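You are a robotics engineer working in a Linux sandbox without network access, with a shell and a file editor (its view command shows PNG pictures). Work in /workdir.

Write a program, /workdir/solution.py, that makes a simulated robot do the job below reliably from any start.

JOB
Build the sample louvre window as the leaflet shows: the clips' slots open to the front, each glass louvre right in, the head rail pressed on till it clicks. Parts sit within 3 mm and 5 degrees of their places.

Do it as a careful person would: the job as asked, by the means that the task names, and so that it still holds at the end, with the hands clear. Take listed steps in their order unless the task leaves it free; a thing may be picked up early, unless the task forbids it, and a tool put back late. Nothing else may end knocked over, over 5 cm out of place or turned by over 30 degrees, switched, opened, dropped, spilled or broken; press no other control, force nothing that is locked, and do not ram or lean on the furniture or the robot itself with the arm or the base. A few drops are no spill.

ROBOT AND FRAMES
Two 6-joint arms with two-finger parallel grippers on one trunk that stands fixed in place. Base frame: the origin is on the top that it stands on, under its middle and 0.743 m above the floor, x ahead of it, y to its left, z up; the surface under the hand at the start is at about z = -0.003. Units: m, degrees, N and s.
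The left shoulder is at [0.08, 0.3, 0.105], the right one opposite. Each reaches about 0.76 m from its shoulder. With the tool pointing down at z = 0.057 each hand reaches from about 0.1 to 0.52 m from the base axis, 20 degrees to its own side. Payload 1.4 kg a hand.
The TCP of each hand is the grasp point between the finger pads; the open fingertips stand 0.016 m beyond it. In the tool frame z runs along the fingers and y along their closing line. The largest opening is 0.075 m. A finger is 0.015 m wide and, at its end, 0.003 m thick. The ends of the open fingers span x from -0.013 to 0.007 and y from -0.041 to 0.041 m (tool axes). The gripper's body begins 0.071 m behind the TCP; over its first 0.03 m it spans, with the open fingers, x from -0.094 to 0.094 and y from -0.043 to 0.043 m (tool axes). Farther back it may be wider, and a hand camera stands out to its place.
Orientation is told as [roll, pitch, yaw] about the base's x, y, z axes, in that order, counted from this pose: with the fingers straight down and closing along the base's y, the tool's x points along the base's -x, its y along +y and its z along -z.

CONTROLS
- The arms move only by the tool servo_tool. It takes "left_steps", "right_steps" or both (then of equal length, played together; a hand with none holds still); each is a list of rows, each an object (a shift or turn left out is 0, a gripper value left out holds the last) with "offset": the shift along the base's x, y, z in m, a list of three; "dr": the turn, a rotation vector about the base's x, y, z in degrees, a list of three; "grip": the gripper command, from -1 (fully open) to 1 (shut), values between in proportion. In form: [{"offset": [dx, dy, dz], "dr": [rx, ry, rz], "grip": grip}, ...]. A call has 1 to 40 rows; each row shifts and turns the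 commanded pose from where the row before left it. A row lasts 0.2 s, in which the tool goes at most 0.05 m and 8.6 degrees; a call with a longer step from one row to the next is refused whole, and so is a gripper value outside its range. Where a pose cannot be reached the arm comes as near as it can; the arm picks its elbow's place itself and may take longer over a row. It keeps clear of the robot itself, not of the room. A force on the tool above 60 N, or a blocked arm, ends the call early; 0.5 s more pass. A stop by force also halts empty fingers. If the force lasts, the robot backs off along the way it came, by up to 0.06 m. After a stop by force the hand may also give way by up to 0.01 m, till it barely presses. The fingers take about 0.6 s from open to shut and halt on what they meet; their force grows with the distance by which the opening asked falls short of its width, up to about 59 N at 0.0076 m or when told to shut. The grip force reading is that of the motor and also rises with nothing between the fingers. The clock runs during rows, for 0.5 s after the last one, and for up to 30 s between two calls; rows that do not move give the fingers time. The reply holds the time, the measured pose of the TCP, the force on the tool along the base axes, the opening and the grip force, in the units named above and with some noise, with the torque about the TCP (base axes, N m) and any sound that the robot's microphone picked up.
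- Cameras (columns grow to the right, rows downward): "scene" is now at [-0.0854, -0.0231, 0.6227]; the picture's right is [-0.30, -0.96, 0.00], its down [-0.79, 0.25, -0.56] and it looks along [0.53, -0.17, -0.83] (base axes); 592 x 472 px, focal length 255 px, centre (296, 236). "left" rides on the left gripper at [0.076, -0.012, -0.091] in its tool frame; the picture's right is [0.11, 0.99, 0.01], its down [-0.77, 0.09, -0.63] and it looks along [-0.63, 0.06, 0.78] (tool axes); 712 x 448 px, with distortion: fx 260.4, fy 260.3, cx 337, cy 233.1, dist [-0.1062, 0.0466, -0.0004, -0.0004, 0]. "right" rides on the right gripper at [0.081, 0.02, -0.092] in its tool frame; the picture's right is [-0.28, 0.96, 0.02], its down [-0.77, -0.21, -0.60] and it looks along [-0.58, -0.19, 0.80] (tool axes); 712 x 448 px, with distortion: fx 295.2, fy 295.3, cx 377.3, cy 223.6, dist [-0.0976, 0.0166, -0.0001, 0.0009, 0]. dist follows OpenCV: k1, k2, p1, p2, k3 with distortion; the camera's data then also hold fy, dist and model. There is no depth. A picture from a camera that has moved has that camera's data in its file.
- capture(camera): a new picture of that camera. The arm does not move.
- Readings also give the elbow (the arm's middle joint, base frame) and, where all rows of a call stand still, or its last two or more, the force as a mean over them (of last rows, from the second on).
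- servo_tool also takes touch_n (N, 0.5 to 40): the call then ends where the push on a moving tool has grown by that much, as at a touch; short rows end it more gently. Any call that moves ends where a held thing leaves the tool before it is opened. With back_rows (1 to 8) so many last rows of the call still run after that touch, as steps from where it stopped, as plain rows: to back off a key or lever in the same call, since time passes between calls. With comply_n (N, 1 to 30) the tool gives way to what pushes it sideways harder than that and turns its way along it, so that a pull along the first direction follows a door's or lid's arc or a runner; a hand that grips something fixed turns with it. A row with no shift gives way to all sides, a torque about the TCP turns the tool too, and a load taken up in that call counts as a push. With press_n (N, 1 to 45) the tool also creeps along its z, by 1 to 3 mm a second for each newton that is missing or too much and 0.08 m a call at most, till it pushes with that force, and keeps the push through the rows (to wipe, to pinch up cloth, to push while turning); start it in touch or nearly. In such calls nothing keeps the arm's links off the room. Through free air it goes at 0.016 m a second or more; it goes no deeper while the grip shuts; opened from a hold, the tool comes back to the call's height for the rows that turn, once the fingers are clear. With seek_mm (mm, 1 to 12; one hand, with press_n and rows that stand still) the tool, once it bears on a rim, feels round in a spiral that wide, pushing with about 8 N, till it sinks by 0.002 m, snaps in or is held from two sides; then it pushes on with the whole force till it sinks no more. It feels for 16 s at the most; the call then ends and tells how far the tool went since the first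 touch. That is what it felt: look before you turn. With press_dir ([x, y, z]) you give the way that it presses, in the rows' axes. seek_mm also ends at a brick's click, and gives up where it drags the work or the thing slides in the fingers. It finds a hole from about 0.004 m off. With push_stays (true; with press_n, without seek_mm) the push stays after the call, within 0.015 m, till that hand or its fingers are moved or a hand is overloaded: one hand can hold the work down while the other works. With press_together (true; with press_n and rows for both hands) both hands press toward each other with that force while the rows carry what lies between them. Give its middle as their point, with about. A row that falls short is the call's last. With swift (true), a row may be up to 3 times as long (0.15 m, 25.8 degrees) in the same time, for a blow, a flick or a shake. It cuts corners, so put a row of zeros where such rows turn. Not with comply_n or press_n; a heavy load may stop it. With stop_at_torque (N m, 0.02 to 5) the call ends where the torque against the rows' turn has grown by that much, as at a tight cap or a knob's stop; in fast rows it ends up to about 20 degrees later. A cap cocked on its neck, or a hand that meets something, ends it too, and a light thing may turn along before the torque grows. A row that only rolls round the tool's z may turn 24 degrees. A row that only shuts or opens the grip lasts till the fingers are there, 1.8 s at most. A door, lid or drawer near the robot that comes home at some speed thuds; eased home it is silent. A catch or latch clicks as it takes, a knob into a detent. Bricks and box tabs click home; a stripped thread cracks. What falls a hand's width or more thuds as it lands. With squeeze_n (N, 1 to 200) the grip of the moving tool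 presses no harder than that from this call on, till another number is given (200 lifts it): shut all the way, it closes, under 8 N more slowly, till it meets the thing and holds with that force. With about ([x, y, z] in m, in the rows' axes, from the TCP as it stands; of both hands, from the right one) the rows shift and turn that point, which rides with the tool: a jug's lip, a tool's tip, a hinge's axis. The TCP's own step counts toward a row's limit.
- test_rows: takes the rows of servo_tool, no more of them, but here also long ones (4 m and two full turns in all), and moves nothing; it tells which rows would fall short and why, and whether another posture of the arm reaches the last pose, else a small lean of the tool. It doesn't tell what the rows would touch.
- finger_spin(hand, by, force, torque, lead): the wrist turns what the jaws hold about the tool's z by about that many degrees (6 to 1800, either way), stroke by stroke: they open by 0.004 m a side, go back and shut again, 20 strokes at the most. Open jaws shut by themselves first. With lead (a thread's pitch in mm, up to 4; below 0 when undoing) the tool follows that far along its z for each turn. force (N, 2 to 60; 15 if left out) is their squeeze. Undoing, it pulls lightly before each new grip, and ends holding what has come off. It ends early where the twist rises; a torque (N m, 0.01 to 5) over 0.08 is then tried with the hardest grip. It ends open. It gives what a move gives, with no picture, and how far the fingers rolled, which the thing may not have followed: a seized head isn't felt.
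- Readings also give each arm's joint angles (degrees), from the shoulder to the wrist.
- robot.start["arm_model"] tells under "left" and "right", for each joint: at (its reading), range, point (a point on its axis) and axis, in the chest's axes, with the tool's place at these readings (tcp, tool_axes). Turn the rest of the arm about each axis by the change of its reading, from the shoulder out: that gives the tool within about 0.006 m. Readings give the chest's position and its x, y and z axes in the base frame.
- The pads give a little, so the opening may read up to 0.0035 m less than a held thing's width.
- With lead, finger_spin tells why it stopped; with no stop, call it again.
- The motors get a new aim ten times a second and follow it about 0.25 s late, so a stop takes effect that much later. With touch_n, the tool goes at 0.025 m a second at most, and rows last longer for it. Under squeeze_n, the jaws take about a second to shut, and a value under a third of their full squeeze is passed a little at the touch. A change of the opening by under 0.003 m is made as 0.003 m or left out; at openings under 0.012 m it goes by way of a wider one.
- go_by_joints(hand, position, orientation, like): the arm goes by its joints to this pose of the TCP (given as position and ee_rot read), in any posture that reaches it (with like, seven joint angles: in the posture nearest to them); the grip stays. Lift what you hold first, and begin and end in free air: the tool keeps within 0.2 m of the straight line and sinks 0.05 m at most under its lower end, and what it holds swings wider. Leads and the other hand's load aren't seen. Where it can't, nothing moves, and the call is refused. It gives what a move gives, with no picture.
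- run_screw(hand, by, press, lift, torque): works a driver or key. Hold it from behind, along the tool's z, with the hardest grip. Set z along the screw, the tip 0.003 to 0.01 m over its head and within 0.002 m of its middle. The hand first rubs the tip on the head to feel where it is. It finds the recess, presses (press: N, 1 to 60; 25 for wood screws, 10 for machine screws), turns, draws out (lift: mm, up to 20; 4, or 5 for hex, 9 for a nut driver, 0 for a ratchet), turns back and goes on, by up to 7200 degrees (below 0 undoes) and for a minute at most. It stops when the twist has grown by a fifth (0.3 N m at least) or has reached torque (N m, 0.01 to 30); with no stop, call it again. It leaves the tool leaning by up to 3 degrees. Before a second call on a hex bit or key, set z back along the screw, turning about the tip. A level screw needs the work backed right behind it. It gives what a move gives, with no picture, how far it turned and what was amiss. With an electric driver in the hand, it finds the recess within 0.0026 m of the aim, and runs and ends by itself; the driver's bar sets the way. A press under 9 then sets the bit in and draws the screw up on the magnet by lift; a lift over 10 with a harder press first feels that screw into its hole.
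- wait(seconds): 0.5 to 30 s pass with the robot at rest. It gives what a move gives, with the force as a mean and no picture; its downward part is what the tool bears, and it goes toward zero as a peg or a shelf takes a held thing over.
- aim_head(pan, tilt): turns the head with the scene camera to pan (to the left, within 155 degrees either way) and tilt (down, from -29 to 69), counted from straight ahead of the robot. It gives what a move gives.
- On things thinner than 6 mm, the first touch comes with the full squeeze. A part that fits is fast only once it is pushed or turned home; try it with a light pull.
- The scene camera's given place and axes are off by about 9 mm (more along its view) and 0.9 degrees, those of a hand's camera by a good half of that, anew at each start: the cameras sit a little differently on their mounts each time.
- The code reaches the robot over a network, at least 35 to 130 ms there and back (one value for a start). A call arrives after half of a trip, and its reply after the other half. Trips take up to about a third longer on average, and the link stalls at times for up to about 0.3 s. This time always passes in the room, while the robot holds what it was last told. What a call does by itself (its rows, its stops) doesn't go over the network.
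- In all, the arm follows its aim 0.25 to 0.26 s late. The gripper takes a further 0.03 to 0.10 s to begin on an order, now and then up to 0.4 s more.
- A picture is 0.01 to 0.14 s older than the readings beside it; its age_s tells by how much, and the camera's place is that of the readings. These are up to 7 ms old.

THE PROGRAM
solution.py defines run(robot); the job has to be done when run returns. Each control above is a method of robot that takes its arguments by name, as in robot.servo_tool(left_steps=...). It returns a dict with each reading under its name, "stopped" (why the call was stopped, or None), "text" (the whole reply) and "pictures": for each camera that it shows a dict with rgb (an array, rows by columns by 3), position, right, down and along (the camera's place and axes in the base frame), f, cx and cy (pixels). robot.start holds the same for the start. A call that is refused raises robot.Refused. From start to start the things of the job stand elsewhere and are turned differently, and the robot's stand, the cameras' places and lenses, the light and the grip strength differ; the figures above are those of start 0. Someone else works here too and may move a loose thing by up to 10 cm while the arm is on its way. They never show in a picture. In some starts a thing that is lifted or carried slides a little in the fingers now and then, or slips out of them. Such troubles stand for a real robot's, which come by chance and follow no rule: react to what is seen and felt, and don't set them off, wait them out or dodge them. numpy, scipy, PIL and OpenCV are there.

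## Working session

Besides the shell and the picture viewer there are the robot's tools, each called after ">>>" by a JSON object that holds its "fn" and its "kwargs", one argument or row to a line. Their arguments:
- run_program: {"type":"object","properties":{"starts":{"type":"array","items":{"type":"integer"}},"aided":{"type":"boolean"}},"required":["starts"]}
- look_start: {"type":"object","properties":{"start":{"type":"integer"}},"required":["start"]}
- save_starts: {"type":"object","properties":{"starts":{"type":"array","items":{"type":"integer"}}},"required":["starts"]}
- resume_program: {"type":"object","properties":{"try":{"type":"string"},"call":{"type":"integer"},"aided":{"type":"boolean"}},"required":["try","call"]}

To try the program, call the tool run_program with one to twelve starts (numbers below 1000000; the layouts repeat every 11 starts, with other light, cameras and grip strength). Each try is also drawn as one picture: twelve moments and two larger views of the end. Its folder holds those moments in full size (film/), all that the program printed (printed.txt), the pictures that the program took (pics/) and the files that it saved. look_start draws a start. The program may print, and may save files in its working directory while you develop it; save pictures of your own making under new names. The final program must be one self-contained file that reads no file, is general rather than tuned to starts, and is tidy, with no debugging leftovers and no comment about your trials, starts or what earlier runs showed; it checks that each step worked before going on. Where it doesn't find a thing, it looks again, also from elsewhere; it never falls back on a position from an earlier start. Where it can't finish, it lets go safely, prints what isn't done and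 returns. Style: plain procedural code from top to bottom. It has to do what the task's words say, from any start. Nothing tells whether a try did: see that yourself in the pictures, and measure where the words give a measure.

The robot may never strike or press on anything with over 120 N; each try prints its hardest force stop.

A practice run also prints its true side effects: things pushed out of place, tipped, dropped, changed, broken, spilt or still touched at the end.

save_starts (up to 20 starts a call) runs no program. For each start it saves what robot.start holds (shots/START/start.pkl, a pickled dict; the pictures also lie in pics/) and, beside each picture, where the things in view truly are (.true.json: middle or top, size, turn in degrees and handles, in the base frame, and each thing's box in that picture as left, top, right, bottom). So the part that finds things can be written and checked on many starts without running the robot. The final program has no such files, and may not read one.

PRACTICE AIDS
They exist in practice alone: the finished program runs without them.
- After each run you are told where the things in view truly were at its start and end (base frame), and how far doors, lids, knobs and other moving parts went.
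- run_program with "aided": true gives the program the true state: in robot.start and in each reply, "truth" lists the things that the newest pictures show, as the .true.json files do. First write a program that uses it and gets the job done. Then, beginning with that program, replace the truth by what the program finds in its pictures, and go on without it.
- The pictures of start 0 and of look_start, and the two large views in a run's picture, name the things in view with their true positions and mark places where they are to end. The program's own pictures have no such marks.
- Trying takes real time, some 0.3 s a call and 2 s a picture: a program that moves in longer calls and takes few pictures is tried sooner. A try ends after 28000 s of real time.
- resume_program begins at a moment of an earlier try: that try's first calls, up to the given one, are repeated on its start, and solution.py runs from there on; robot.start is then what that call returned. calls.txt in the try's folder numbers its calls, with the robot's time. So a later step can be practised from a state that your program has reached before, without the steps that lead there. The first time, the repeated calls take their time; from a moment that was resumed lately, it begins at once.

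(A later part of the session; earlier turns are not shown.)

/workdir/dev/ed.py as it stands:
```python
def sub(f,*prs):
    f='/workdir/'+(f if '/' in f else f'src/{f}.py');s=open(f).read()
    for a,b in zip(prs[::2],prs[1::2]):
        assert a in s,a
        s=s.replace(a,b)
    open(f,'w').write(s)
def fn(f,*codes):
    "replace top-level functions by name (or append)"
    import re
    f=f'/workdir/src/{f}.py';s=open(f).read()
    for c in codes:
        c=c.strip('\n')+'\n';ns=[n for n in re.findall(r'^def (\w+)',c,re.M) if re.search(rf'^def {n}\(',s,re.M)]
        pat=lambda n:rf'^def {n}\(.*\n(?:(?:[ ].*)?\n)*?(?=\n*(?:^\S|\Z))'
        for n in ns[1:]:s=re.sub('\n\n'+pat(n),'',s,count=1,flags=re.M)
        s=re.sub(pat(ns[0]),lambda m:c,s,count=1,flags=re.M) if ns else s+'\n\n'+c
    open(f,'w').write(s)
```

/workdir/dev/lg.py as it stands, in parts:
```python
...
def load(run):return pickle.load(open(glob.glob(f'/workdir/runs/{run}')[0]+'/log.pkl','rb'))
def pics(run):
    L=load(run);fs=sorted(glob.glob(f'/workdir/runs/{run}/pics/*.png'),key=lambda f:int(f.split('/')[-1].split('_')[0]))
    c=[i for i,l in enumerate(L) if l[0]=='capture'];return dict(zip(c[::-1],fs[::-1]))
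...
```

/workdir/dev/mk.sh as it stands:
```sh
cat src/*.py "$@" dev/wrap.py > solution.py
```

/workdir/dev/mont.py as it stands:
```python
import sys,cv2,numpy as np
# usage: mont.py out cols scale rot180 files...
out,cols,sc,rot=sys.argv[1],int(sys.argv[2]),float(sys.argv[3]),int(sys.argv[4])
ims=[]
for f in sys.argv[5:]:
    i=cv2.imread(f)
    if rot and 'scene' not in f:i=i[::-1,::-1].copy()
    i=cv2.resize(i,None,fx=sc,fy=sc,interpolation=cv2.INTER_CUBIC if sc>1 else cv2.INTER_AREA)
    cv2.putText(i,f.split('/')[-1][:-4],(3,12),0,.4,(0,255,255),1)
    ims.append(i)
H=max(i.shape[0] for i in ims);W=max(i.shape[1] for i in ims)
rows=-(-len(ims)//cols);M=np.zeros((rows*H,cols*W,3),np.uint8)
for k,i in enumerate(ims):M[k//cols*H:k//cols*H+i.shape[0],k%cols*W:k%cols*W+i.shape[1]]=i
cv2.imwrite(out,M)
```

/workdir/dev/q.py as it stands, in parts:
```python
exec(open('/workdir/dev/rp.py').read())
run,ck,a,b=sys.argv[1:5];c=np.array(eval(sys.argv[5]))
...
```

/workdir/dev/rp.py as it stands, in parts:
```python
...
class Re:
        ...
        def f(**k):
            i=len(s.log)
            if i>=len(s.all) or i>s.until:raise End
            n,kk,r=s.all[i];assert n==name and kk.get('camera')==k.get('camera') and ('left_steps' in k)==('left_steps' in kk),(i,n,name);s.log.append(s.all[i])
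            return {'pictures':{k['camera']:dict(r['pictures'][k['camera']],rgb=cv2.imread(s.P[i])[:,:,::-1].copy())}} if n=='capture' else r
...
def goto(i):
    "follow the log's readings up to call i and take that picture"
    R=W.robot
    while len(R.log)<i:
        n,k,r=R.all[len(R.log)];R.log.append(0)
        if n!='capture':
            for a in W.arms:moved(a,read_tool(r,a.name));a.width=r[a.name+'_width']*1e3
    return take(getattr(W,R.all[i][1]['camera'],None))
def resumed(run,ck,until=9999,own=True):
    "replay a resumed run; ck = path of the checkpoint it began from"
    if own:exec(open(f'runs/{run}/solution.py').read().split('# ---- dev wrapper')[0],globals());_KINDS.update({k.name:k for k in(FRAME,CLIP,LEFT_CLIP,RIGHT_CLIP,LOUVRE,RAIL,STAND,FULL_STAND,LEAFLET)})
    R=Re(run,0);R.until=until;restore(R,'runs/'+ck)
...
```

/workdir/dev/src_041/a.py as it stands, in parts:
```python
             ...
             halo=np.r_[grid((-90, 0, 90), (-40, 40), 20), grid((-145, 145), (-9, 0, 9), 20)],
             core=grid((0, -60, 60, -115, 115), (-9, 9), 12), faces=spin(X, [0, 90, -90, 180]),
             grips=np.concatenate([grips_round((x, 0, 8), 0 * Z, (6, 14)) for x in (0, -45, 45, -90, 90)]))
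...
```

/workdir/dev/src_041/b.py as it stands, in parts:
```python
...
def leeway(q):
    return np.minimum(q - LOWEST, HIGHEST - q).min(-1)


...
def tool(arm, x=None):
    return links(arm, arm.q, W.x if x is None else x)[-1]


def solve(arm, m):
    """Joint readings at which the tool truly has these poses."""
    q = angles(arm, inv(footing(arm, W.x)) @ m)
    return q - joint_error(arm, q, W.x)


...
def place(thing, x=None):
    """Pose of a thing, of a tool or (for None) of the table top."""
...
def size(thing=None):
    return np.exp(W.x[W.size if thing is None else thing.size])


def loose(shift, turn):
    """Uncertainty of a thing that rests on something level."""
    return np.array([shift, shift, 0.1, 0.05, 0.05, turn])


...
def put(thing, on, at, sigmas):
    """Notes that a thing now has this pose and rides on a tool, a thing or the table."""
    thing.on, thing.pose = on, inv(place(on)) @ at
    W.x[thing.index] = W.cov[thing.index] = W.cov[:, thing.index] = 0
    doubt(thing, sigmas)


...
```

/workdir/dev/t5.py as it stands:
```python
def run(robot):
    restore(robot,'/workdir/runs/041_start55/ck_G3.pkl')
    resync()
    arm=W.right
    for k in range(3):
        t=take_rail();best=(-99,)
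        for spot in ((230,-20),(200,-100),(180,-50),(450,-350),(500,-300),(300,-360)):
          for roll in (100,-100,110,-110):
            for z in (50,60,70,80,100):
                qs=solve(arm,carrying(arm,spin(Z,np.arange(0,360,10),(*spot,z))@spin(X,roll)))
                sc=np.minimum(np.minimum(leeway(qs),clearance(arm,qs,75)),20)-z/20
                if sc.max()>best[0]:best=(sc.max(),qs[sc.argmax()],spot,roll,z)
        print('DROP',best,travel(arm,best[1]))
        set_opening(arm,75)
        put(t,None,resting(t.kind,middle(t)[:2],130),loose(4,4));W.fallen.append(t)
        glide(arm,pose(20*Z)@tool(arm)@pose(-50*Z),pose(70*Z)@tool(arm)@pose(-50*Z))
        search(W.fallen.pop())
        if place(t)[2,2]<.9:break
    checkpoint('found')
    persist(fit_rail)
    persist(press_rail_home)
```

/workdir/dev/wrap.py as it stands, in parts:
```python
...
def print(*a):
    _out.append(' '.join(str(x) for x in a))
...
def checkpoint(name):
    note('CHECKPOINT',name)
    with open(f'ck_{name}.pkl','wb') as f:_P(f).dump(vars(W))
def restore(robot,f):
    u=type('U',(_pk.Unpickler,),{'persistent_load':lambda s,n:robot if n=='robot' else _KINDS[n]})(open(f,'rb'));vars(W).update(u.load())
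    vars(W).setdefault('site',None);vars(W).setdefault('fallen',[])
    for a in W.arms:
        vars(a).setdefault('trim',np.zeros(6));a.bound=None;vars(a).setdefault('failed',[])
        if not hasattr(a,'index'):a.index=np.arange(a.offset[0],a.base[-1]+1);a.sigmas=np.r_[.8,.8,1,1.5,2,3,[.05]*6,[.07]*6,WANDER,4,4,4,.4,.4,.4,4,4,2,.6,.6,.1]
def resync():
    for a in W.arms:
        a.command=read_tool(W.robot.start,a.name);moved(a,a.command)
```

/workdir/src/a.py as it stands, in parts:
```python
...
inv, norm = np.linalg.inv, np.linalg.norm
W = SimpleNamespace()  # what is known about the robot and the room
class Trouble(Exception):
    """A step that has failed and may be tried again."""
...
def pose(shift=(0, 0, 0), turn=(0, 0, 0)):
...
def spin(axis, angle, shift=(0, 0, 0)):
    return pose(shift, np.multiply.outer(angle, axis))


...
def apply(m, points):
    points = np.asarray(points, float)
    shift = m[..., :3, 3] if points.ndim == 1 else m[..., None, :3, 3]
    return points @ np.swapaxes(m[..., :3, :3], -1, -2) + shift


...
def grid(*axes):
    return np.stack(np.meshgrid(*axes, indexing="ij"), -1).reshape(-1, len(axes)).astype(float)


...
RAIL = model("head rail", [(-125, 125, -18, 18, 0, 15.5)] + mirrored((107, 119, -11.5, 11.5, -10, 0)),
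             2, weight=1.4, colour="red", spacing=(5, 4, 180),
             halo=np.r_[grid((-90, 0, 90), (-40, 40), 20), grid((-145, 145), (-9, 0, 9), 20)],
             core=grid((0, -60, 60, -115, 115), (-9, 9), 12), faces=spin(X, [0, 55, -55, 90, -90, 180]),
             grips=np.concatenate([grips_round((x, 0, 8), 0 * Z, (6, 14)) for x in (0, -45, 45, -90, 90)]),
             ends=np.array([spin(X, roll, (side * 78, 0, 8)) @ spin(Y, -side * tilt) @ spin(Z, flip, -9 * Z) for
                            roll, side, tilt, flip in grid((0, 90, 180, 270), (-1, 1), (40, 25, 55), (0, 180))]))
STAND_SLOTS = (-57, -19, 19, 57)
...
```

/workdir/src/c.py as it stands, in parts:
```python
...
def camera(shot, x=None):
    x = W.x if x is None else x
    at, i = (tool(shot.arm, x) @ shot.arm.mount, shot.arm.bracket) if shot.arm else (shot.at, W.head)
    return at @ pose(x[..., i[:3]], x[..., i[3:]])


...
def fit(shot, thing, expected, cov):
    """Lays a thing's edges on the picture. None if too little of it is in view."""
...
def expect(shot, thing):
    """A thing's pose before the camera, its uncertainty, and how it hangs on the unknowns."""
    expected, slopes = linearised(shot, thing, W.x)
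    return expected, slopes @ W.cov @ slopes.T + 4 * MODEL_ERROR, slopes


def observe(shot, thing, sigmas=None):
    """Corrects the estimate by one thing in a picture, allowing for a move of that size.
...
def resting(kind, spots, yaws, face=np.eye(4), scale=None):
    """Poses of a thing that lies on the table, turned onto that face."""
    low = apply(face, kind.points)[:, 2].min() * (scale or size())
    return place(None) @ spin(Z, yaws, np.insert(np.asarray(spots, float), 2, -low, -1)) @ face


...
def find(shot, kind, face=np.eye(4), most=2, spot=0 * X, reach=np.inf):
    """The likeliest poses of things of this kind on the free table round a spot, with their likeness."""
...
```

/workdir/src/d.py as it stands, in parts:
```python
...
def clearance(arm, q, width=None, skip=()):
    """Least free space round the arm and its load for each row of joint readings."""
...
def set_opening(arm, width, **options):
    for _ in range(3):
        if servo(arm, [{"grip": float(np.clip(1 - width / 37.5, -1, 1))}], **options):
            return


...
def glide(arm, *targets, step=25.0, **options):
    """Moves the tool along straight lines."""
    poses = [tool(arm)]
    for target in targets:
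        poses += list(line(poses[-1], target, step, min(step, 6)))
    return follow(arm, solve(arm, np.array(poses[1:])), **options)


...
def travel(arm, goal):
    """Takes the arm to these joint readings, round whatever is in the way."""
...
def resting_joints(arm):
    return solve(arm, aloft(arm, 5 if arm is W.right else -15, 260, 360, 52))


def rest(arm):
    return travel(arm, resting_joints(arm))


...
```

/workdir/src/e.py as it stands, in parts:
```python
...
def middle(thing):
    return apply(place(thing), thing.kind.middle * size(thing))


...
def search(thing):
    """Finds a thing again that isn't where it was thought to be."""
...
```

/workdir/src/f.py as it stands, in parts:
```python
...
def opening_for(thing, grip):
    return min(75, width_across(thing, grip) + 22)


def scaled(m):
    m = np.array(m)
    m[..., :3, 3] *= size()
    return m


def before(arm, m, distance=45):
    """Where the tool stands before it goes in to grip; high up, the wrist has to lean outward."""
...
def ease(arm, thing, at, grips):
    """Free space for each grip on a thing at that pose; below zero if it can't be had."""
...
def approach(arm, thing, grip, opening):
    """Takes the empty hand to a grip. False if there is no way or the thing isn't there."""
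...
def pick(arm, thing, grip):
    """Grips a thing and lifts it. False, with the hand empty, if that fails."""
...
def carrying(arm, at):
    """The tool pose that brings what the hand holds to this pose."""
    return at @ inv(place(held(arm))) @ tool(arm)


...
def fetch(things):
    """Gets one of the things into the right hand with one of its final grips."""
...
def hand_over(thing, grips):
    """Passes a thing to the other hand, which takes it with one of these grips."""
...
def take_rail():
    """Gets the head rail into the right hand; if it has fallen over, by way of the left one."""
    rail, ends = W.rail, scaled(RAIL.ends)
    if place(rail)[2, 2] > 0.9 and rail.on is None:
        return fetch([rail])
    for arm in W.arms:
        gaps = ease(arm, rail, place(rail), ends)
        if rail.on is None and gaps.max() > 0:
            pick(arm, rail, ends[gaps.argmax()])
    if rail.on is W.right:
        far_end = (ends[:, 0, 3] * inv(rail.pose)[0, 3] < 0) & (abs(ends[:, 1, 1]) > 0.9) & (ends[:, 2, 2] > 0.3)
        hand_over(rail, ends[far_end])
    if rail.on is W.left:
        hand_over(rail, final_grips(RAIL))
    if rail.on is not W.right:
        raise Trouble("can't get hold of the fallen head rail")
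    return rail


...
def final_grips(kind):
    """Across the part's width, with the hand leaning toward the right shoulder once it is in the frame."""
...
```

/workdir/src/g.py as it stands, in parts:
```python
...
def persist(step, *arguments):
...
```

View /workdir/dev/a.png

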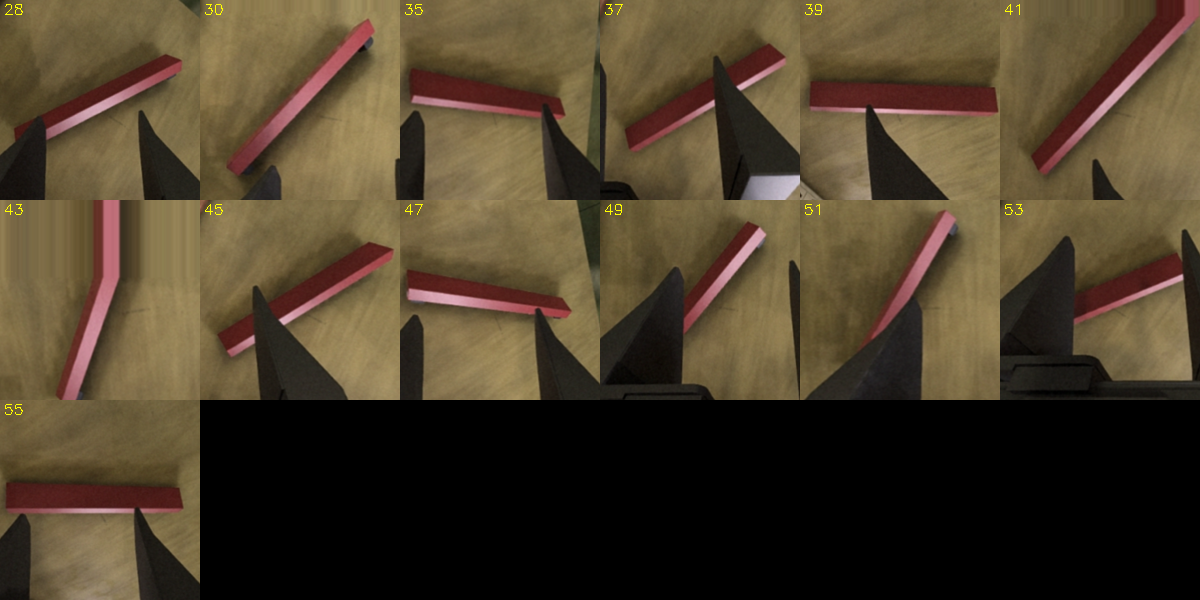

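```bash
cd /workdir && sed -i 's/faces=spin(X, \[0, 90, -90, 180\])/faces=spin(X, [0, 55, -55, 90, -90, 180])/' src/a.py && cat > dev/q2.py <<'EOF'
exec(open('/workdir/dev/rp.py').read())
resumed('050_start55','041_start55/ck_G3.pkl',own=False)
t=W.rail;ims=[]
for i in (28,30,35,39,45,47,55):
    s=goto(i);observe(s,W.frame)
    put(t,None,pose(-1000*Z),loose(4,4))
    C=[(k,)+f for k,face in enumerate(RAIL.faces) for f in find(s,RAIL,face,1,np.array([461,-331,15]),120)]
    o=[]
    for k,rate,at in C:
        put(t,None,at,(5,5,1,5,1,4));f=fit(s,t,*expect(s,t)[:2])
        m=camera(s)@f.pose
        o.append((round(f.match,2),k,round(rate,2),round(np.degrees(np.arccos(m[2,2]))),at))
    o.sort(key=lambda a:-a[0]);print(i,[tuple(map(float,a[:4])) for a in o[:3]])
put(t,None,o[0][-1],loose(1,1))
for a in W.arms:a.q=resting_joints(a)
for k in range(1,6):
  for spot in ((461,-331),(200,-40)):
    r=[]
    for yaw in (0,30,60,120,150):
        put(t,None,resting(RAIL,spot,yaw,RAIL.faces[k]),loose(1,1));r.append([round(ease(a,t,place(t),scaled(RAIL.ends)).max()) for a in W.arms])
    print(k,spot,r)
EOF
python dev/q2.py
```

```text
28 [(0.92, 1.0, 0.55, 51.0), (0.39, 0.0, 0.34, 3.0), (0.31, 5.0, 0.32, 165.0)]
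30 [(0.83, 2.0, 0.52, 50.0), (0.64, 1.0, 0.54, 54.0), (0.53, 0.0, 0.27, 7.0)]
35 [(0.92, 2.0, 0.7, 52.0), (0.5, 1.0, 0.39, 52.0), (0.47, 4.0, 0.26, 100.0)]
39 [(0.87, 2.0, 0.79, 52.0), (0.5, 3.0, 0.27, 98.0), (0.49, 4.0, 0.33, 83.0)]
45 [(0.92, 2.0, 0.65, 52.0), (0.78, 0.0, 0.59, 4.0), (0.6, 1.0, 0.29, 62.0)]
47 [(0.88, 2.0, 0.66, 51.0), (0.49, 0.0, 0.41, 8.0), (0.49, 4.0, 0.45, 86.0)]
55 [(0.91, 2.0, 0.84, 52.0), (0.9, 1.0, 0.73, 52.0), (0.58, 4.0, 0.26, 81.0)]
1 (461, -331) [[-1, -1], [-1, -1], [-1, -1], [-1, -1], [-1, -1]]
1 (200, -40) [[-1, -1], [-1, -1], [-1, -1], [-1, -1], [-1, -1]]
2 (461, -331) [[-1, -1], [-1, -1], [-1, -1], [-1, -1], [-1, -1]]
2 (200, -40) [[-1, -1], [-1, -1], [-1, -1], [-1, -1], [-1, -1]]
3 (461, -331) [[-1, 6], [-1, 6], [-1, 7], [-1, -1], [-1, -1]]
3 (200, -40) [[-1, -1], [6, 6], [-1, 6], [6, 7], [-1, 6]]
4 (461, -331) [[-1, 6], [-1, 6], [-1, 7], [-1, -1], [-1, 0]]
4 (200, -40) [[-1, -1], [-1, 6], [-1, 6], [6, 7], [-1, 6]]
5 (461, -331) [[-1, -1], [-1, -1], [-1, -1], [-1, -1], [-1, -1]]
5 (200, -40) [[-1, -1], [-1, -1], [-1, -1], [-1, -1], [-1, -1]]
```

```bash
cd /workdir && python - <<'EOF'
import sys;sys.path.insert(0,'dev')
from ed import *
sub('a','[0, 55, -55, 90, -90, 180]','[0, 51.5, -51.5, 90, -90, 180]',
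'''@ spin(Z, flip, -9 * Z) for
                            roll, side, tilt, flip in grid((0, 90, 180, 270), (-1, 1), (40, 25, 55), (0, 180))]))''',
'''@ spin(Z, flip, -back * Z)
                            for roll, back in ((0, 13), (0, 16), (90, 10), (-90, 10), (90, 20), (-90, 20))
                            for side, tilt, flip in grid((-1, 1), (40, 25, 55, 10, -5), (0, 180))]))''')
sub('f',' & (abs(ends[:, 1, 1]) > 0.9) & (ends[:, 2, 2] > 0.3)',' & (ends[:, 2, 2] > 0.7)')
EOF
sed -i 's/for i in (28,30,35,39,45,47,55)/for i in (28,)/' dev/q2.py; python dev/q2.py
```

```text
28 [(0.92, 1.0, 0.71, 51.0), (0.39, 0.0, 0.34, 3.0), (0.36, 4.0, 0.32, 84.0)]
1 (461, -331) [[-1, 0], [-1, 0], [-1, 0], [-1, 0], [-1, 0]]
1 (200, -40) [[0, -1], [0, -1], [0, 0], [0, 0], [-1, 0]]
2 (461, -331) [[-1, 0], [-1, 0], [-1, -1], [-1, -1], [-1, 0]]
2 (200, -40) [[-1, 0], [-1, -1], [-1, -1], [0, -1], [0, -1]]
3 (461, -331) [[-1, 18], [-1, 18], [-1, 18], [-1, 18], [-1, 18]]
3 (200, -40) [[18, 13], [18, 18], [18, 18], [17, 18], [17, 18]]
4 (461, -331) [[-1, 18], [-1, 18], [-1, 18], [-1, 18], [-1, 18]]
4 (200, -40) [[18, 9], [18, 18], [18, 18], [18, 18], [6, 18]]
5 (461, -331) [[-1, 4], [-1, 4], [-1, 4], [-1, 4], [-1, 4]]
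5 (200, -40) [[4, 4], [4, 4], [4, 4], [4, 4], [4, 4]]
```

```bash
cd /workdir && sed -i 's/(90, 10), (-90, 10), (90, 20), (-90, 20))/(90, 14), (-90, 14), (90, 22), (-90, 22))/' src/a.py && sed -i 's/pick(arm, rail, ends\[gaps.argmax()\])/pick(arm, rail, ends[np.minimum(gaps, 4).argmax()])/' src/f.py && cat > dev/t5.py <<'EOF'


def run(robot):
    restore(robot,'/workdir/runs/041_start55/ck_G3.pkl')
    resync()
    arm=W.right
    for k in range(3):
        t=take_rail();best=(-99,)
        for spot in ((450,-350),(480,-320)):
          for roll in (45,-45):
            for z in (28,):
                qs=solve(arm,carrying(arm,spin(Z,np.arange(0,360,10),(*spot,z))@spin(X,roll)))
                sc=np.minimum(np.minimum(leeway(qs),clearance(arm,qs,60,[t])),20)-z/20
                if sc.max()>best[0]:best=(sc.max(),qs[sc.argmax()],spot,roll,z)
        print('DROP',best,travel(arm,best[1]))
        set_opening(arm,60)
        put(t,None,resting(t.kind,middle(t)[:2],130),loose(4,4));W.fallen.append(t)
        glide(arm,pose(5*Z)@tool(arm)@pose(-40*Z),pose(60*Z)@tool(arm)@pose(-50*Z))
        search(W.fallen.pop())
        if place(t)[2,2]<.9:break
    checkpoint('found')
    persist(fit_rail)
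    persist(press_rail_home)
EOF
sh dev/mk.sh dev/t5.py
```

```text
(no output)
```

>>> {"fn": "resume_program", "kwargs": {
  "try": "041_start55",
  "call": 481
}}

```text
start 55: the program ran to its end; ended at 1083 s after 101 calls; force stops 0; side effects: none; picture: runs/051_start55/film.png
truly, at the start (base frame, m): louvre frame middle [0.323, -0.165, 0.094], turned -154.0 degrees; left blade clip middle [0.518, -0.406, 0.016], turned -76.0 degrees; right blade clip middle [0.069, -0.081, 0.016], turned 124.0 degrees; glass louvre middle [0.33, 0.125, 0.038], turned 129.0 degrees; left blade clip middle [0.12, -0.133, 0.016], turned 130.0 degrees; right blade clip middle [0.395, -0.431, 0.016], turned -87.0 degrees; glass louvre middle [0.301, 0.102, 0.038], turned 129.0 degrees; left blade clip middle [0.107, 0.095, 0.016], turned -42.0 degrees; right blade clip middle [0.165, -0.047, 0.016], turned -6.0 degrees; glass louvre middle [0.273, 0.079, 0.038], turned 129.0 degrees; left blade clip middle [0.415, -0.51, 0.016], turned 135.0 degrees; right blade clip middle [0.367, -0.327, 0.016], turned 93.0 degrees; glass louvre middle [0.245, 0.056, 0.038], turned 129.0 degrees; head rail middle [0.605, -0.337, 0.009], turned 111.0 degrees; leaflet middle [0.264, -0.601, 0.129], turned 128.0 degrees; blade stand middle [0.287, 0.09, 0.009], turned 129.0 degrees
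truly, at the end (base frame, m): louvre frame middle [0.366, -0.12, 0.094], turned -150.0 degrees; left blade clip middle [0.452, -0.07, 0.161], turned -149.0 degrees; right blade clip middle [0.281, -0.171, 0.085], turned -151.0 degrees; glass louvre middle [0.36, -0.108, 0.052], turned -150.0 degrees; left blade clip middle [0.452, -0.07, 0.123], turned -150.0 degrees; right blade clip middle [0.281, -0.171, 0.161], turned -151.0 degrees; glass louvre middle [0.36, -0.108, 0.09], turned -149.0 degrees; left blade clip middle [0.452, -0.07, 0.085], turned -149.0 degrees; right blade clip middle [0.281, -0.171, 0.123], turned -150.0 degrees; glass louvre middle [0.36, -0.108, 0.128], turned -150.0 degrees; left blade clip middle [0.452, -0.07, 0.046], turned -150.0 degrees; right blade clip middle [0.281, -0.171, 0.046], turned -151.0 degrees; glass louvre middle [0.36, -0.108, 0.167], turned -150.0 degrees; head rail middle [0.366, -0.12, 0.194], turned -150.0 degrees; blade stand middle [0.287, 0.09, 0.009], turned 129.0 degrees; leaflet middle [0.264, -0.601, 0.129], turned 128.0 degrees
```

```bash
cd /workdir && grep -v "^   #" runs/051_start55/out.txt | grep -v "cands \[\]" | grep -v "letter\|lower" | cut -c1-170 | tail -n +6 | head -50
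```

```text
DROP (np.float64(6.109674465841481), array([ 10.81,  47.98,  69.98,  76.95, 144.81,  48.63]), (450, -350), 45, 28) True
  @26 search head rail [ 449.65 -351.4    11.63]
  @30 cands [1.1  0.91]
  @33 cands [0.99]
  @33 found [ 437.8  -359.13   11.67] [ -0.    -0.01 127.36]
  @38 picked head rail 33.9 [-0.8  -1.09  0.64 -0.07  0.27  0.12]
  @40 grip [-1.31  0.12 -0.68 -1.38 -0.34  1.16]
DROP (np.float64(4.0982397817548115), array([-20.29,  52.46,  61.56,  77.96,  32.5 , -51.28]), (480, -320), -45, 28) True
  @43 search head rail [ 480.91 -321.43   11.55]
  @47 cands [1.1]
  @50 cands [0.99]
  @50 found [ 476.67 -309.35   11.62] [ 0.  -0.  42.1]
  @56 picked head rail 33.9 [ 1.77 -0.54  0.37  0.3  -0.26 -0.39]
  @58 grip [-1.56 -0.23 -0.02  0.62 -0.41 -0.31]
DROP (np.float64(3.773785131519037), array([ 11.06,  47.48,  71.39,  76.42, 144.32,  48.59]), (450, -350), -45, 28) True
  @61 search head rail [ 451.38 -350.03   11.55]
  @65 cands [1.18]
  @67 cands [1.02 0.79]
  @67 found [ 444.71 -351.23   11.6 ] [  0.    -0.   131.17]
  @67 CHECKPOINT found
  @72 picked head rail 33.9 [-0.76 -1.81  0.13  0.47 -0.08  0.05]
  @74 grip [-0.97 -0.16  0.5   0.23 -0.14 -0.14]
  @85 nearest [ 0.4  -0.63  0.25 -0.12 -0.14  0.01]
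  @88 proud head rail [-0.16 -0.58 -3.75 -0.04  1.09  0.12]
  !! 90 ['snap']
  @90 pressed 12 [-1.6  1.6  5.8] [-0.31 -1.73 -3.64 -0.92  0.47  0.07]
  @95 seated head rail [-0.   -0.23  1.5  -1.13 -0.12 -0.22]
  @100 seated head rail [ 0.01 -0.31  1.59 -0.97 -0.13  0.4 ]
cpu 26 real 255 calls 102
```

```bash
cd /workdir && sed -i 's/range(3):/range(7):/; s/for z in (28,)/for z in (55+5*k,)/; s/roll in (45,-45)/roll in (60-5*k,5*k-60)/' dev/t5.py && sh dev/mk.sh dev/t5.py
```

```text
(no output)
```

>>> {"fn": "resume_program", "kwargs": {
  "try": "041_start55",
  "call": 481
}}

```text
start 55: the program ran to its end; ended at 1015 s after 74 calls; force stops 0; side effects: none; picture: runs/052_start55/film.png
truly, at the start (base frame, m): louvre frame middle [0.323, -0.165, 0.094], turned -154.0 degrees; left blade clip middle [0.518, -0.406, 0.016], turned -76.0 degrees; right blade clip middle [0.069, -0.081, 0.016], turned 124.0 degrees; glass louvre middle [0.33, 0.125, 0.038], turned 129.0 degrees; left blade clip middle [0.12, -0.133, 0.016], turned 130.0 degrees; right blade clip middle [0.395, -0.431, 0.016], turned -87.0 degrees; glass louvre middle [0.301, 0.102, 0.038], turned 129.0 degrees; left blade clip middle [0.107, 0.095, 0.016], turned -42.0 degrees; right blade clip middle [0.165, -0.047, 0.016], turned -6.0 degrees; glass louvre middle [0.273, 0.079, 0.038], turned 129.0 degrees; left blade clip middle [0.415, -0.51, 0.016], turned 135.0 degrees; right blade clip middle [0.367, -0.327, 0.016], turned 93.0 degrees; glass louvre middle [0.245, 0.056, 0.038], turned 129.0 degrees; head rail middle [0.605, -0.337, 0.009], turned 111.0 degrees; leaflet middle [0.264, -0.601, 0.129], turned 128.0 degrees; blade stand middle [0.287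, 0.09, 0.009], turned 129.0 degrees
truly, at the end (base frame, m): louvre frame middle [0.366, -0.12, 0.094], turned -150.0 degrees; left blade clip middle [0.452, -0.07, 0.161], turned -149.0 degrees; right blade clip middle [0.281, -0.171, 0.085], turned -151.0 degrees; glass louvre middle [0.36, -0.108, 0.052], turned -150.0 degrees; right blade clip middle [0.281, -0.171, 0.161], turned -152.0 degrees; glass louvre middle [0.36, -0.108, 0.09], turned -149.0 degrees; right blade clip middle [0.281, -0.171, 0.123], turned -150.0 degrees; glass louvre middle [0.36, -0.108, 0.128], turned -150.0 degrees; right blade clip middle [0.281, -0.171, 0.046], turned -151.0 degrees; glass louvre middle [0.36, -0.108, 0.167], turned -150.0 degrees; head rail middle [0.431, -0.368, 0.012], turned 148.0 degrees; blade stand middle [0.287, 0.09, 0.009], turned 129.0 degrees; leaflet middle [0.264, -0.601, 0.129], turned 128.0 degrees
```

```bash
cd /workdir && grep -v "^   #" runs/052_start55/out.txt | grep -v "cands" | grep -v "letter\|lower\|DROP" | cut -c1-170 | tail -n 28
```

```text
  @32 search frame [ 367.19 -121.72   96.33]
  @39 found [ 368.77 -121.63   96.27] [   0.01   -0.01 -149.83]
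Trying again: can't get hold of the fallen head rail
  @43 search frame [ 368.77 -121.63   96.27]
  @50 found [ 366.75 -121.     96.23] [   0.02    0.   -149.68]
Trying again: can't get hold of the fallen head rail
  @54 search frame [ 366.75 -121.     96.23]
  @61 found [ 366.7  -120.41   96.21] [   0.02   -0.   -149.76]
Trying again: can't get hold of the fallen head rail
  @65 search frame [ 366.7  -120.41   96.21]
  @72 found [ 366.47 -120.85   96.2 ] [   0.01    0.   -149.68]
Traceback (most recent call last):
  File "solution.py", line 2126, in run
    try:_run(L)
        ~~~~^^^
  File "solution.py", line 2098, in run
    persist(fit_rail)
    ~~~~~~~^^^^^^^^^^
  File "solution.py", line 2039, in persist
    return step(*arguments)
  File "solution.py", line 1961, in fit_rail
    arm, rail, seat = W.right, take_rail(), scaled(spin(Z, 180, Z * JAMB_TOP))
                               ~~~~~~~~~^^
  File "solution.py", line 1671, in take_rail
    raise Trouble("can't get hold of the fallen head rail")
<run_path>.Trouble: can't get hold of the fallen head rail

cpu 17 real 130 calls 75
```

```bash
cd /workdir && grep found runs/052_start55/out.txt | head -2; sed -n 40,94p src/b.py; cat > dev/q2.py <<'EOF'
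exec(open('/workdir/dev/rp.py').read())
resumed('052_start55','052_start55/ck_found.pkl',own=False)
t=W.rail;a=W.right;E=scaled(RAIL.ends);P=place(t)@E
print(opening_for(t,E[0]))
for i in np.flatnonzero(P[:,2,2]<-.4):
    q=[solve(a,before(a,P[[i]],b)) for b in (0,45)]
    if min(leeway(x)[0] for x in q)>0:print(i,E[i,:3,3],[round(leeway(x)[0]) for x in q],[[round(clearance(a,x,w,[t])[0]) for x in q] for w in (56,36)])
EOF
python dev/q2.py | head -12
```

```text
  @30 found [ 432.92 -369.1    15.79] [-18.59 -65.27 135.37]
  @30 CHECKPOINT found
    pitch = np.arctan2(r[..., 0, 2], r[..., 2, 2])
    out, up = np.hypot(wx, wy) - 20 + 74 * np.sin(pitch), wz + 74 * np.cos(pitch)
    a, b, d = 264, np.hypot(245, 60), np.hypot(out, up)
    lean = np.arctan2(out, up) - np.arccos(np.clip((a * a + d * d - b * b) / (2 * a * d), -1, 1))
    elbow = np.pi + np.arctan2(60, 245) - np.arccos(np.clip((a * a + b * b - d * d) / (2 * a * b), -1, 1))
    rest = np.degrees([lean, elbow, pitch + np.pi - lean - elbow,
                       np.arccos(np.clip(-r[..., 1, 2], -1, 1)), -np.arctan2(r[..., 1, 0], r[..., 1, 1])])
    return np.array([swing, *rest]).T


def leeway(q):
    return np.minimum(q - LOWEST, HIGHEST - q).min(-1)


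def joint_error(arm, q, x):
    """True less read joint angles: offsets, sag under weight, play and a wandering rest."""
    upper, fore, hand = np.radians(np.cumsum(q[..., 1:4], -1) - (0, 90, 180)).T
    wrist = 0.2 * np.cos(hand) - 1.3 * np.sin(hand)
    elbow = wrist + 4.8 * np.cos(fore) + 1.2 * np.sin(fore)
    load = np.array([0 * hand, elbow + 8.3 * np.sin(upper), elbow, wrist, 0 * hand, 0 * hand]).T
    return (x[..., arm.offset] + (0.07 + x[..., arm.sag]) * load
            - (0.07 + x[..., arm.play]) * arm.flank + x[..., arm.wander])


def footing(arm, x):
    return plus(pose(arm.shoulder), x[..., arm.base]) @ pose(-arm.shoulder)


def links(arm, q, x):
    """True poses of the links at joint readings q."""
    base = footing(arm, x)
    return [base @ m for m in chain(arm, q + joint_error(arm, q, x))]


def tool(arm, x=None):
    return links(arm, arm.q, W.x if x is None else x)[-1]


def solve(arm, m):
    """Joint readings at which the tool truly has these poses."""
    q = angles(arm, inv(footing(arm, W.x)) @ m)
    return q - joint_error(arm, q, W.x)


def balls(arm, q, width=None):
    """Centres and radii of the balls that cover an arm at joint readings q."""
    x, z, r = FINGER_BALLS.T
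    y = (arm.width if width is None else width) / 2 + r
    hand = np.vstack([LINK_BALLS[-1], np.r_[apply(arm.mount, (0, 0, -14)), 19],
                      np.c_[x, y, z, r], np.c_[x, -y, z, r]])
    local = LINK_BALLS[:-1] + [hand]
    return (np.concatenate([apply(m, b[:, :3]) for m, b in zip(links(arm, q, W.x), local)], -2),
            np.concatenate([b[:, 3] for b in local]))


56.48876215849862
70 [ 83.35 -10.27   7.66] [37, 32] [[-4, -3], [-2, -3]]
72 [ 80.39 -12.16   7.66] [29, 16] [[-3, -13], [3, -13]]
74 [85.71 -7.69  7.66] [29, 28] [[-29, -37], [-29, -37]]
76 [ 77.05 -13.21   7.66] [13, 6] [[-2, 4], [4, 4]]
110 [ 88.27 -16.15   7.66] [37, 30] [[0, -6], [2, -6]]
112 [ 83.63 -19.1    7.66] [27, 14] [[2, -18], [3, -18]]
114 [ 91.99 -12.09   7.66] [29, 27] [[-35, -38], [-35, -38]]
116 [ 78.39 -20.76   7.66] [11, 6] [[3, 1], [10, 1]]
```

```bash
cd /workdir && python - <<'EOF'
import sys;sys.path.insert(0,'dev')
from ed import *
sub('a','''spin(X, roll, (side * 78, 0, 8)) @ spin(Y, -side * tilt) @ spin(Z, flip, -back * Z)
                            for roll, back in ((0, 13), (0, 16), (90, 14), (-90, 14), (90, 22), (-90, 22))
''','''spin(Y, -side * tilt, (side * 78, 0, 8)) @ spin(Z, flip, -15 * Z)
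''')
fn('f','''
def tip_up(rail):
    """Tips a head rail that lies on its side onto its plugs, by sweeping a fingertip over its upper edge."""
    across, plans = place(rail)[:3, 2] * (1, 1, 0), []
    for arm, (x, yaw, tilt) in itertools.product(W.arms, grid((0, -45, 45), range(0, 360, 30), (0, 20, 40))):
        tips = apply(place(rail), x * X) + np.outer((30, 10, -10, -25), across / norm(across))
        tips[:, 2] = place(None)[2, 3] + 31 * size()
        way = pose(tips) @ spin(Z, yaw) @ spin(Y, 180 - tilt) @ pose(-16 * Z)
        q = solve(arm, np.r_[way, before(arm, way)])
        plans.append((min(leeway(q).min(), clearance(arm, q, 0, [rail]).min(), 15) - abs(x) / 20, arm, way))
    slack, arm, way = max(plans, key=lambda plan: plan[0])
    way = inv(place(rail)) @ way
    if slack > 2 and approach(arm, rail, way[0], 0):
        glide(arm, *(place(rail) @ way), step=4)
        glide(arm, before(arm, tool(arm)), step=12)
        search(rail)


def take_rail():
    """Gets the head rail into the right hand; if it lies upside down, by way of the left one."""
    rail, ends = W.rail, scaled(RAIL.ends)
    if rail.on is None and abs(place(rail)[2, 2]) < 0.9:
        tip_up(rail)
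    if rail.on is None and place(rail)[2, 2] > 0.9:
        return fetch([rail])
    for arm in W.arms:
        gaps = ease(arm, rail, place(rail), ends)
        if rail.on is None and gaps.max() > 0:
            pick(arm, rail, ends[np.minimum(gaps, 2).argmax()])
    if rail.on is W.right:
        hand_over(rail, ends[(ends[:, 0, 3] * inv(rail.pose)[0, 3] < 0) & (ends[:, 2, 2] > 0.7)])
    if rail.on is W.left:
        hand_over(rail, final_grips(RAIL))
    if rail.on is not W.right:
        raise Trouble("can't get hold of the fallen head rail")
    return rail
''')
sub('g','''    for arm in W.arms:
        rest(arm)
''','''    for arm in W.arms:
        rest(arm)
''')
EOF
sh dev/mk.sh dev/t5.py
```

```text
(no output)
```

>>> {"fn": "resume_program", "kwargs": {
  "try": "041_start55",
  "call": 481
}}

```text
start 55: the program ran to its end; ended at 1125 s after 124 calls; force stops 0; side effects: none; picture: runs/053_start55/film.png
truly, at the start (base frame, m): louvre frame middle [0.323, -0.165, 0.094], turned -154.0 degrees; left blade clip middle [0.518, -0.406, 0.016], turned -76.0 degrees; right blade clip middle [0.069, -0.081, 0.016], turned 124.0 degrees; glass louvre middle [0.33, 0.125, 0.038], turned 129.0 degrees; left blade clip middle [0.12, -0.133, 0.016], turned 130.0 degrees; right blade clip middle [0.395, -0.431, 0.016], turned -87.0 degrees; glass louvre middle [0.301, 0.102, 0.038], turned 129.0 degrees; left blade clip middle [0.107, 0.095, 0.016], turned -42.0 degrees; right blade clip middle [0.165, -0.047, 0.016], turned -6.0 degrees; glass louvre middle [0.273, 0.079, 0.038], turned 129.0 degrees; left blade clip middle [0.415, -0.51, 0.016], turned 135.0 degrees; right blade clip middle [0.367, -0.327, 0.016], turned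 93.0 degrees; glass louvre middle [0.245, 0.056, 0.038], turned 129.0 degrees; head rail middle [0.605, -0.337, 0.009], turned 111.0 degrees; leaflet middle [0.264, -0.601, 0.129], turned 128.0 degrees; blade stand middle [0.287, 0.09, 0.009], turned 129.0 degrees
truly, at the end (base frame, m): louvre frame middle [0.366, -0.12, 0.094], turned -150.0 degrees; left blade clip middle [0.452, -0.07, 0.161], turned -149.0 degrees; right blade clip middle [0.281, -0.171, 0.085], turned -151.0 degrees; glass louvre middle [0.36, -0.108, 0.052], turned -150.0 degrees; left blade clip middle [0.452, -0.07, 0.123], turned -150.0 degrees; right blade clip middle [0.281, -0.171, 0.161], turned -151.0 degrees; glass louvre middle [0.36, -0.108, 0.09], turned -149.0 degrees; left blade clip middle [0.452, -0.07, 0.085], turned -149.0 degrees; right blade clip middle [0.281, -0.171, 0.123], turned -150.0 degrees; glass louvre middle [0.36, -0.108, 0.128], turned -150.0 degrees; left blade clip middle [0.452, -0.07, 0.046], turned -150.0 degrees; right blade clip middle [0.281, -0.171, 0.046], turned -151.0 degrees; glass louvre middle [0.36, -0.108, 0.167], turned -150.0 degrees; head rail middle [0.538, -0.194, 0.014], turned 161.0 degrees; blade stand middle [0.287, 0.09, 0.009], turned 129.0 degrees
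```

```bash
cd /workdir && grep -v "^   #" runs/053_start55/out.txt | grep -v "cands" | grep -v "letter\|lower\|DROP\|grip" | cut -c1-170 | tail -n 22
```

```text
Trying again: can't get hold of the fallen head rail
  @105 search frame [ 367.49 -120.95   96.27]
  @112 found [ 368.89 -122.1    96.31] [  -0.01   -0.   -149.87]
  @120 search head rail [ 521.34 -233.32   16.73]
  @124 found [ 539.76 -194.13   16.75] [ -19.51 -117.02  117.03]
Traceback (most recent call last):
  File "solution.py", line 2143, in run
    try:_run(L)
        ~~~~^^^
  File "solution.py", line 2115, in run
    persist(fit_rail)
    ~~~~~~~^^^^^^^^^^
  File "solution.py", line 2056, in persist
    return step(*arguments)
  File "solution.py", line 1978, in fit_rail
    arm, rail, seat = W.right, take_rail(), scaled(spin(Z, 180, Z * JAMB_TOP))
                               ~~~~~~~~~^^
  File "solution.py", line 1688, in take_rail
    raise Trouble("can't get hold of the fallen head rail")
<run_path>.Trouble: can't get hold of the fallen head rail

cpu 42 real 236 calls 125
```

```bash
cd /workdir && grep -A7 "search head" runs/053_start55/out.txt | grep "search head" | cut -c1-100;grep "!!" runs/053_start55/out.txt | cut -c1-150
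```

```text
  @26 search head rail [ 450.9  -349.43   11.63]
  @36 search head rail [ 423.3  -378.6    16.77]
  @59 search head rail [ 450.6  -343.13   16.79]
  @77 search head rail [ 475.92 -308.54   16.92]
  @99 search head rail [ 499.65 -269.87   16.82]
  @120 search head rail [ 521.34 -233.32   16.73]
```

```bash
cd /workdir && python - <<'EOF'
import sys;sys.path.insert(0,'dev')
from ed import *
sub('f','np.outer((30, 10, -10, -25), across','np.outer((34, 21, 4, -14), across','+ 31 * size()','+ np.array([26, 26, 34, 36]) * size()',
'by sweeping a fingertip over its upper edge','by sweeping a fingertip up over its edge')
EOF
sh dev/mk.sh dev/t5.py
```

```text
(no output)
```

>>> {"fn": "resume_program", "kwargs": {
  "try": "041_start55",
  "call": 481
}}

```text
start 55: the program ran to its end; ended at 1134 s after 118 calls; force stops 0; side effects: none; picture: runs/054_start55/film.png
truly, at the start (base frame, m): louvre frame middle [0.323, -0.165, 0.094], turned -154.0 degrees; left blade clip middle [0.518, -0.406, 0.016], turned -76.0 degrees; right blade clip middle [0.069, -0.081, 0.016], turned 124.0 degrees; glass louvre middle [0.33, 0.125, 0.038], turned 129.0 degrees; left blade clip middle [0.12, -0.133, 0.016], turned 130.0 degrees; right blade clip middle [0.395, -0.431, 0.016], turned -87.0 degrees; glass louvre middle [0.301, 0.102, 0.038], turned 129.0 degrees; left blade clip middle [0.107, 0.095, 0.016], turned -42.0 degrees; right blade clip middle [0.165, -0.047, 0.016], turned -6.0 degrees; glass louvre middle [0.273, 0.079, 0.038], turned 129.0 degrees; left blade clip middle [0.415, -0.51, 0.016], turned 135.0 degrees; right blade clip middle [0.367, -0.327, 0.016], turned 93.0 degrees; glass louvre middle [0.245,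 0.056, 0.038], turned 129.0 degrees; head rail middle [0.605, -0.337, 0.009], turned 111.0 degrees; leaflet middle [0.264, -0.601, 0.129], turned 128.0 degrees; blade stand middle [0.287, 0.09, 0.009], turned 129.0 degrees
truly, at the end (base frame, m): louvre frame middle [0.366, -0.12, 0.094], turned -150.0 degrees; left blade clip middle [0.452, -0.07, 0.161], turned -149.0 degrees; right blade clip middle [0.281, -0.171, 0.085], turned -151.0 degrees; glass louvre middle [0.36, -0.108, 0.052], turned -150.0 degrees; right blade clip middle [0.281, -0.171, 0.161], turned -151.0 degrees; glass louvre middle [0.36, -0.108, 0.09], turned -149.0 degrees; left blade clip middle [0.452, -0.07, 0.085], turned -149.0 degrees; right blade clip middle [0.281, -0.171, 0.123], turned -150.0 degrees; glass louvre middle [0.36, -0.108, 0.128], turned -150.0 degrees; left blade clip middle [0.452, -0.07, 0.046], turned -150.0 degrees; right blade clip middle [0.281, -0.171, 0.046], turned -151.0 degrees; glass louvre middle [0.36, -0.108, 0.167], turned -150.0 degrees; head rail middle [0.507, -0.273, 0.014], turned 149.0 degrees; leaflet middle [0.264, -0.601, 0.129], turned 128.0 degrees; blade stand middle [0.287, 0.09, 0.009], turned 129.0 degrees
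```

```bash
cd /workdir && grep -v "^   #" runs/054_start55/out.txt | grep -v "cands" | grep -v "letter\|lower\|DROP\|grip\|frame\| 96\." | cut -c1-130 | tail -n 22
```

```text
  @95 search head rail [ 478.72 -316.8    16.72]
  @99 found [ 494.28 -298.27   16.84] [ -33.19 -107.77  107.77]
Trying again: can't get hold of the fallen head rail
  @114 search head rail [ 494.21 -297.83   16.85]
  @118 found [ 509.17 -273.61   16.82] [ -30.44 -109.8   109.79]
Traceback (most recent call last):
  File "solution.py", line 2143, in run
    try:_run(L)
        ~~~~^^^
  File "solution.py", line 2115, in run
    persist(fit_rail)
    ~~~~~~~^^^^^^^^^^
  File "solution.py", line 2056, in persist
    return step(*arguments)
  File "solution.py", line 1978, in fit_rail
    arm, rail, seat = W.right, take_rail(), scaled(spin(Z, 180, Z * JAMB_TOP))
                               ~~~~~~~~~^^
  File "solution.py", line 1688, in take_rail
    raise Trouble("can't get hold of the fallen head rail")
<run_path>.Trouble: can't get hold of the fallen head rail

cpu 50 real 243 calls 119
```

```bash
cd /workdir && python - <<'EOF'
import sys,re;sys.path.insert(0,'dev')
from ed import *
s=open('src/a.py').read()
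s=re.sub(r',\n             ends=np.array.*\n.*\n',')\n',s);open('src/a.py','w').write(s)
s=open('src/f.py').read()
s=s[:s.index('def tip_up')]+s[s.index('def take_rail'):];open('src/f.py','w').write(s)
fn('f','''
def rail_ends(rolls, back, sides=(-1, 1)):
    """Grips near the head rail's ends: from underneath for a roll of 0, from a side for one of 90 degrees."""
    roll, side, tilt, flip = grid(rolls, sides, (40, 25, 55, 10, -5, -20), (0, 180)).T
    return scaled(spin(X, roll, np.outer(side, 78 * X) + 8 * Z) @ spin(Y, -side * tilt) @ spin(Z, flip, -back * Z))


def take_rail():
    """Gets the head rail into the right hand; if it has fallen over, by way of the left one."""
    rail = W.rail
    if rail.on is None and place(rail)[2, 2] > 0.9:
        return fetch([rail])
    for arm, ends in itertools.product(W.arms, (rail_ends(0, 15), rail_ends((90, -90), 14), rail_ends((90, -90), 23))):
        gaps = ease(arm, rail, place(rail), ends)
        if rail.on is None and gaps.max() > 0:
            pick(arm, rail, ends[np.minimum(gaps, 3).argmax()])
    if rail.on is W.right:
        hand_over(rail, rail_ends(0, 10, -np.sign(inv(rail.pose)[0, 3])))
    if rail.on is W.left:
        hand_over(rail, final_grips(RAIL))
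    if rail.on is not W.right:
        raise Trouble("can't get hold of the fallen head rail")
    return rail
''')
EOF
grep -n -A5 "^RAIL" src/a.py | tail -3; sh dev/mk.sh dev/t5.py
```

```text
174-             core=grid((0, -60, 60, -115, 115), (-9, 9), 12), faces=spin(X, [0, 51.5, -51.5, 90, -90, 180]),
175-             grips=np.concatenate([grips_round((x, 0, 8), 0 * Z, (6, 14)) for x in (0, -45, 45, -90, 90)]))
176-STAND_SLOTS = (-57, -19, 19, 57)
```

>>> {"fn": "resume_program", "kwargs": {
  "try": "041_start55",
  "call": 481
}}

```text
start 55: the program ran to its end; ended at 1170 s after 164 calls; force stops 0; side effects: lv head was dropped, not set down; picture: runs/055_start55/film.png
truly, at the start (base frame, m): louvre frame middle [0.323, -0.165, 0.094], turned -154.0 degrees; left blade clip middle [0.518, -0.406, 0.016], turned -76.0 degrees; right blade clip middle [0.069, -0.081, 0.016], turned 124.0 degrees; glass louvre middle [0.33, 0.125, 0.038], turned 129.0 degrees; left blade clip middle [0.12, -0.133, 0.016], turned 130.0 degrees; right blade clip middle [0.395, -0.431, 0.016], turned -87.0 degrees; glass louvre middle [0.301, 0.102, 0.038], turned 129.0 degrees; left blade clip middle [0.107, 0.095, 0.016], turned -42.0 degrees; right blade clip middle [0.165, -0.047, 0.016], turned -6.0 degrees; glass louvre middle [0.273, 0.079, 0.038], turned 129.0 degrees; left blade clip middle [0.415, -0.51, 0.016], turned 135.0 degrees; right blade clip middle [0.367, -0.327, 0.016], turned 93.0 degrees; glass louvre middle [0.245, 0.056, 0.038], turned 129.0 degrees; head rail middle [0.605, -0.337, 0.009], turned 111.0 degrees; leaflet middle [0.264, -0.601, 0.129], turned 128.0 degrees; blade stand middle [0.287, 0.09, 0.009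], turned 129.0 degrees
truly, at the end (base frame, m): louvre frame middle [0.366, -0.12, 0.094], turned -150.0 degrees; left blade clip middle [0.452, -0.07, 0.161], turned -149.0 degrees; right blade clip middle [0.281, -0.171, 0.085], turned -151.0 degrees; glass louvre middle [0.36, -0.108, 0.052], turned -150.0 degrees; right blade clip middle [0.281, -0.171, 0.161], turned -152.0 degrees; glass louvre middle [0.36, -0.108, 0.09], turned -149.0 degrees; right blade clip middle [0.281, -0.171, 0.123], turned -150.0 degrees; glass louvre middle [0.36, -0.108, 0.128], turned -150.0 degrees; right blade clip middle [0.281, -0.171, 0.046], turned -151.0 degrees; glass louvre middle [0.36, -0.108, 0.167], turned -150.0 degrees; head rail middle [0.455, -0.336, 0.014], turned 140.0 degrees; blade stand middle [0.287, 0.09, 0.009], turned 129.0 degrees; leaflet middle [0.264, -0.601, 0.129], turned 128.0 degrees
```

```bash
cd /workdir && grep -v "^   #" runs/055_start55/out.txt | grep -v "cands" | grep -v "letter\|lower\|DROP\|frame\| 96\." | cut -c1-130 | tail -n 22
```

```text
  @120 picked head rail 14.8 [ 0.49  0.3   1.    0.13 -0.15  0.17]
Trying again: can't get hold of the fallen head rail
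  @139 picked head rail 14.8 [-0.75 -0.21 -1.36 -0.09  0.42  0.34]
Trying again: can't get hold of the fallen head rail
Trying again: can't get hold of the fallen head rail
Traceback (most recent call last):
  File "solution.py", line 2128, in run
    try:_run(L)
        ~~~~^^^
  File "solution.py", line 2100, in run
    persist(fit_rail)
    ~~~~~~~^^^^^^^^^^
  File "solution.py", line 2041, in persist
    return step(*arguments)
  File "solution.py", line 1963, in fit_rail
    arm, rail, seat = W.right, take_rail(), scaled(spin(Z, 180, Z * JAMB_TOP))
                               ~~~~~~~~~^^
  File "solution.py", line 1673, in take_rail
    raise Trouble("can't get hold of the fallen head rail")
<run_path>.Trouble: can't get hold of the fallen head rail

cpu 39 real 243 calls 165
```

```bash
cd /workdir; sed -n '/CHECKPOINT found/,$p' runs/055_start55/out.txt | grep -v "cands" | cut -c1-130 | head -22; python - <<'EOF'
import sys;sys.path.insert(0,'dev');import lg,re
L=lg.load('055_start55')
n=int(re.search(r'@(\d+) picked head rail 14',open('runs/055_start55/out.txt').read())[1])
print([(i,L[i][0][:3],L[i][2].get('right_width')) for i in range(n-1,n+6)])
P=lg.pics('055_start55');import os
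os.system('python dev/mont.py dev/a.png 2 0.8 1 '+' '.join(P[i] for i in sorted(P) if n-5<i<n+3))
EOF
```

```text
  @75 CHECKPOINT found
   #78 r head ra92 m0.77 n192 s7
  @80 picked head rail 14.8 [-1.3  -0.32 -1.15  0.18  0.3  -0.09]
   #83 r head ra92 m0.80 n193 s5
   #86 r head ra92 m0.79 n193 s4
  @88 picked head rail 14.4 [-1.   -1.43  0.36  0.02  0.34 -0.14]
   #91 r head ra92 m0.82 n190 s4
Trying again: can't get hold of the fallen head rail
  @93 search frame [ 367.29 -121.76   96.36]
   #98 s frame80 m0.78 n214 s10
   #100 r frame80 m0.32 n339 s3
   #102 l frame80 m0.65 n459 s3
   #104 r frame80 m0.66 n606 s4
  @104 found [ 367.25 -121.3    96.27] [   0.02   -0.   -149.69]
   #109 r head ra92 m0.75 n299 s4
  @111 picked head rail 14.8 [ 1.27 -0.35  0.66 -0.13 -0.17  0.17]
   #114 r head ra92 m0.76 n292 s3
   #117 r head ra92 m0.70 n309 s3
  @120 picked head rail 14.8 [ 0.49  0.3   1.    0.13 -0.15  0.17]
   #123 r head ra92 m0.72 n310 s2
Trying again: can't get hold of the fallen head rail
  @125 search frame [ 367.35 -121.26   96.26]
[(79, 'ser', 0.0468), (80, 'ser', 0.0148), (81, 'ser', 0.0468), (82, 'ser', 0.0468), (83, 'cap', None), (84, 'ser', 0.0468), (85, 'ser', 0.0468)]
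```

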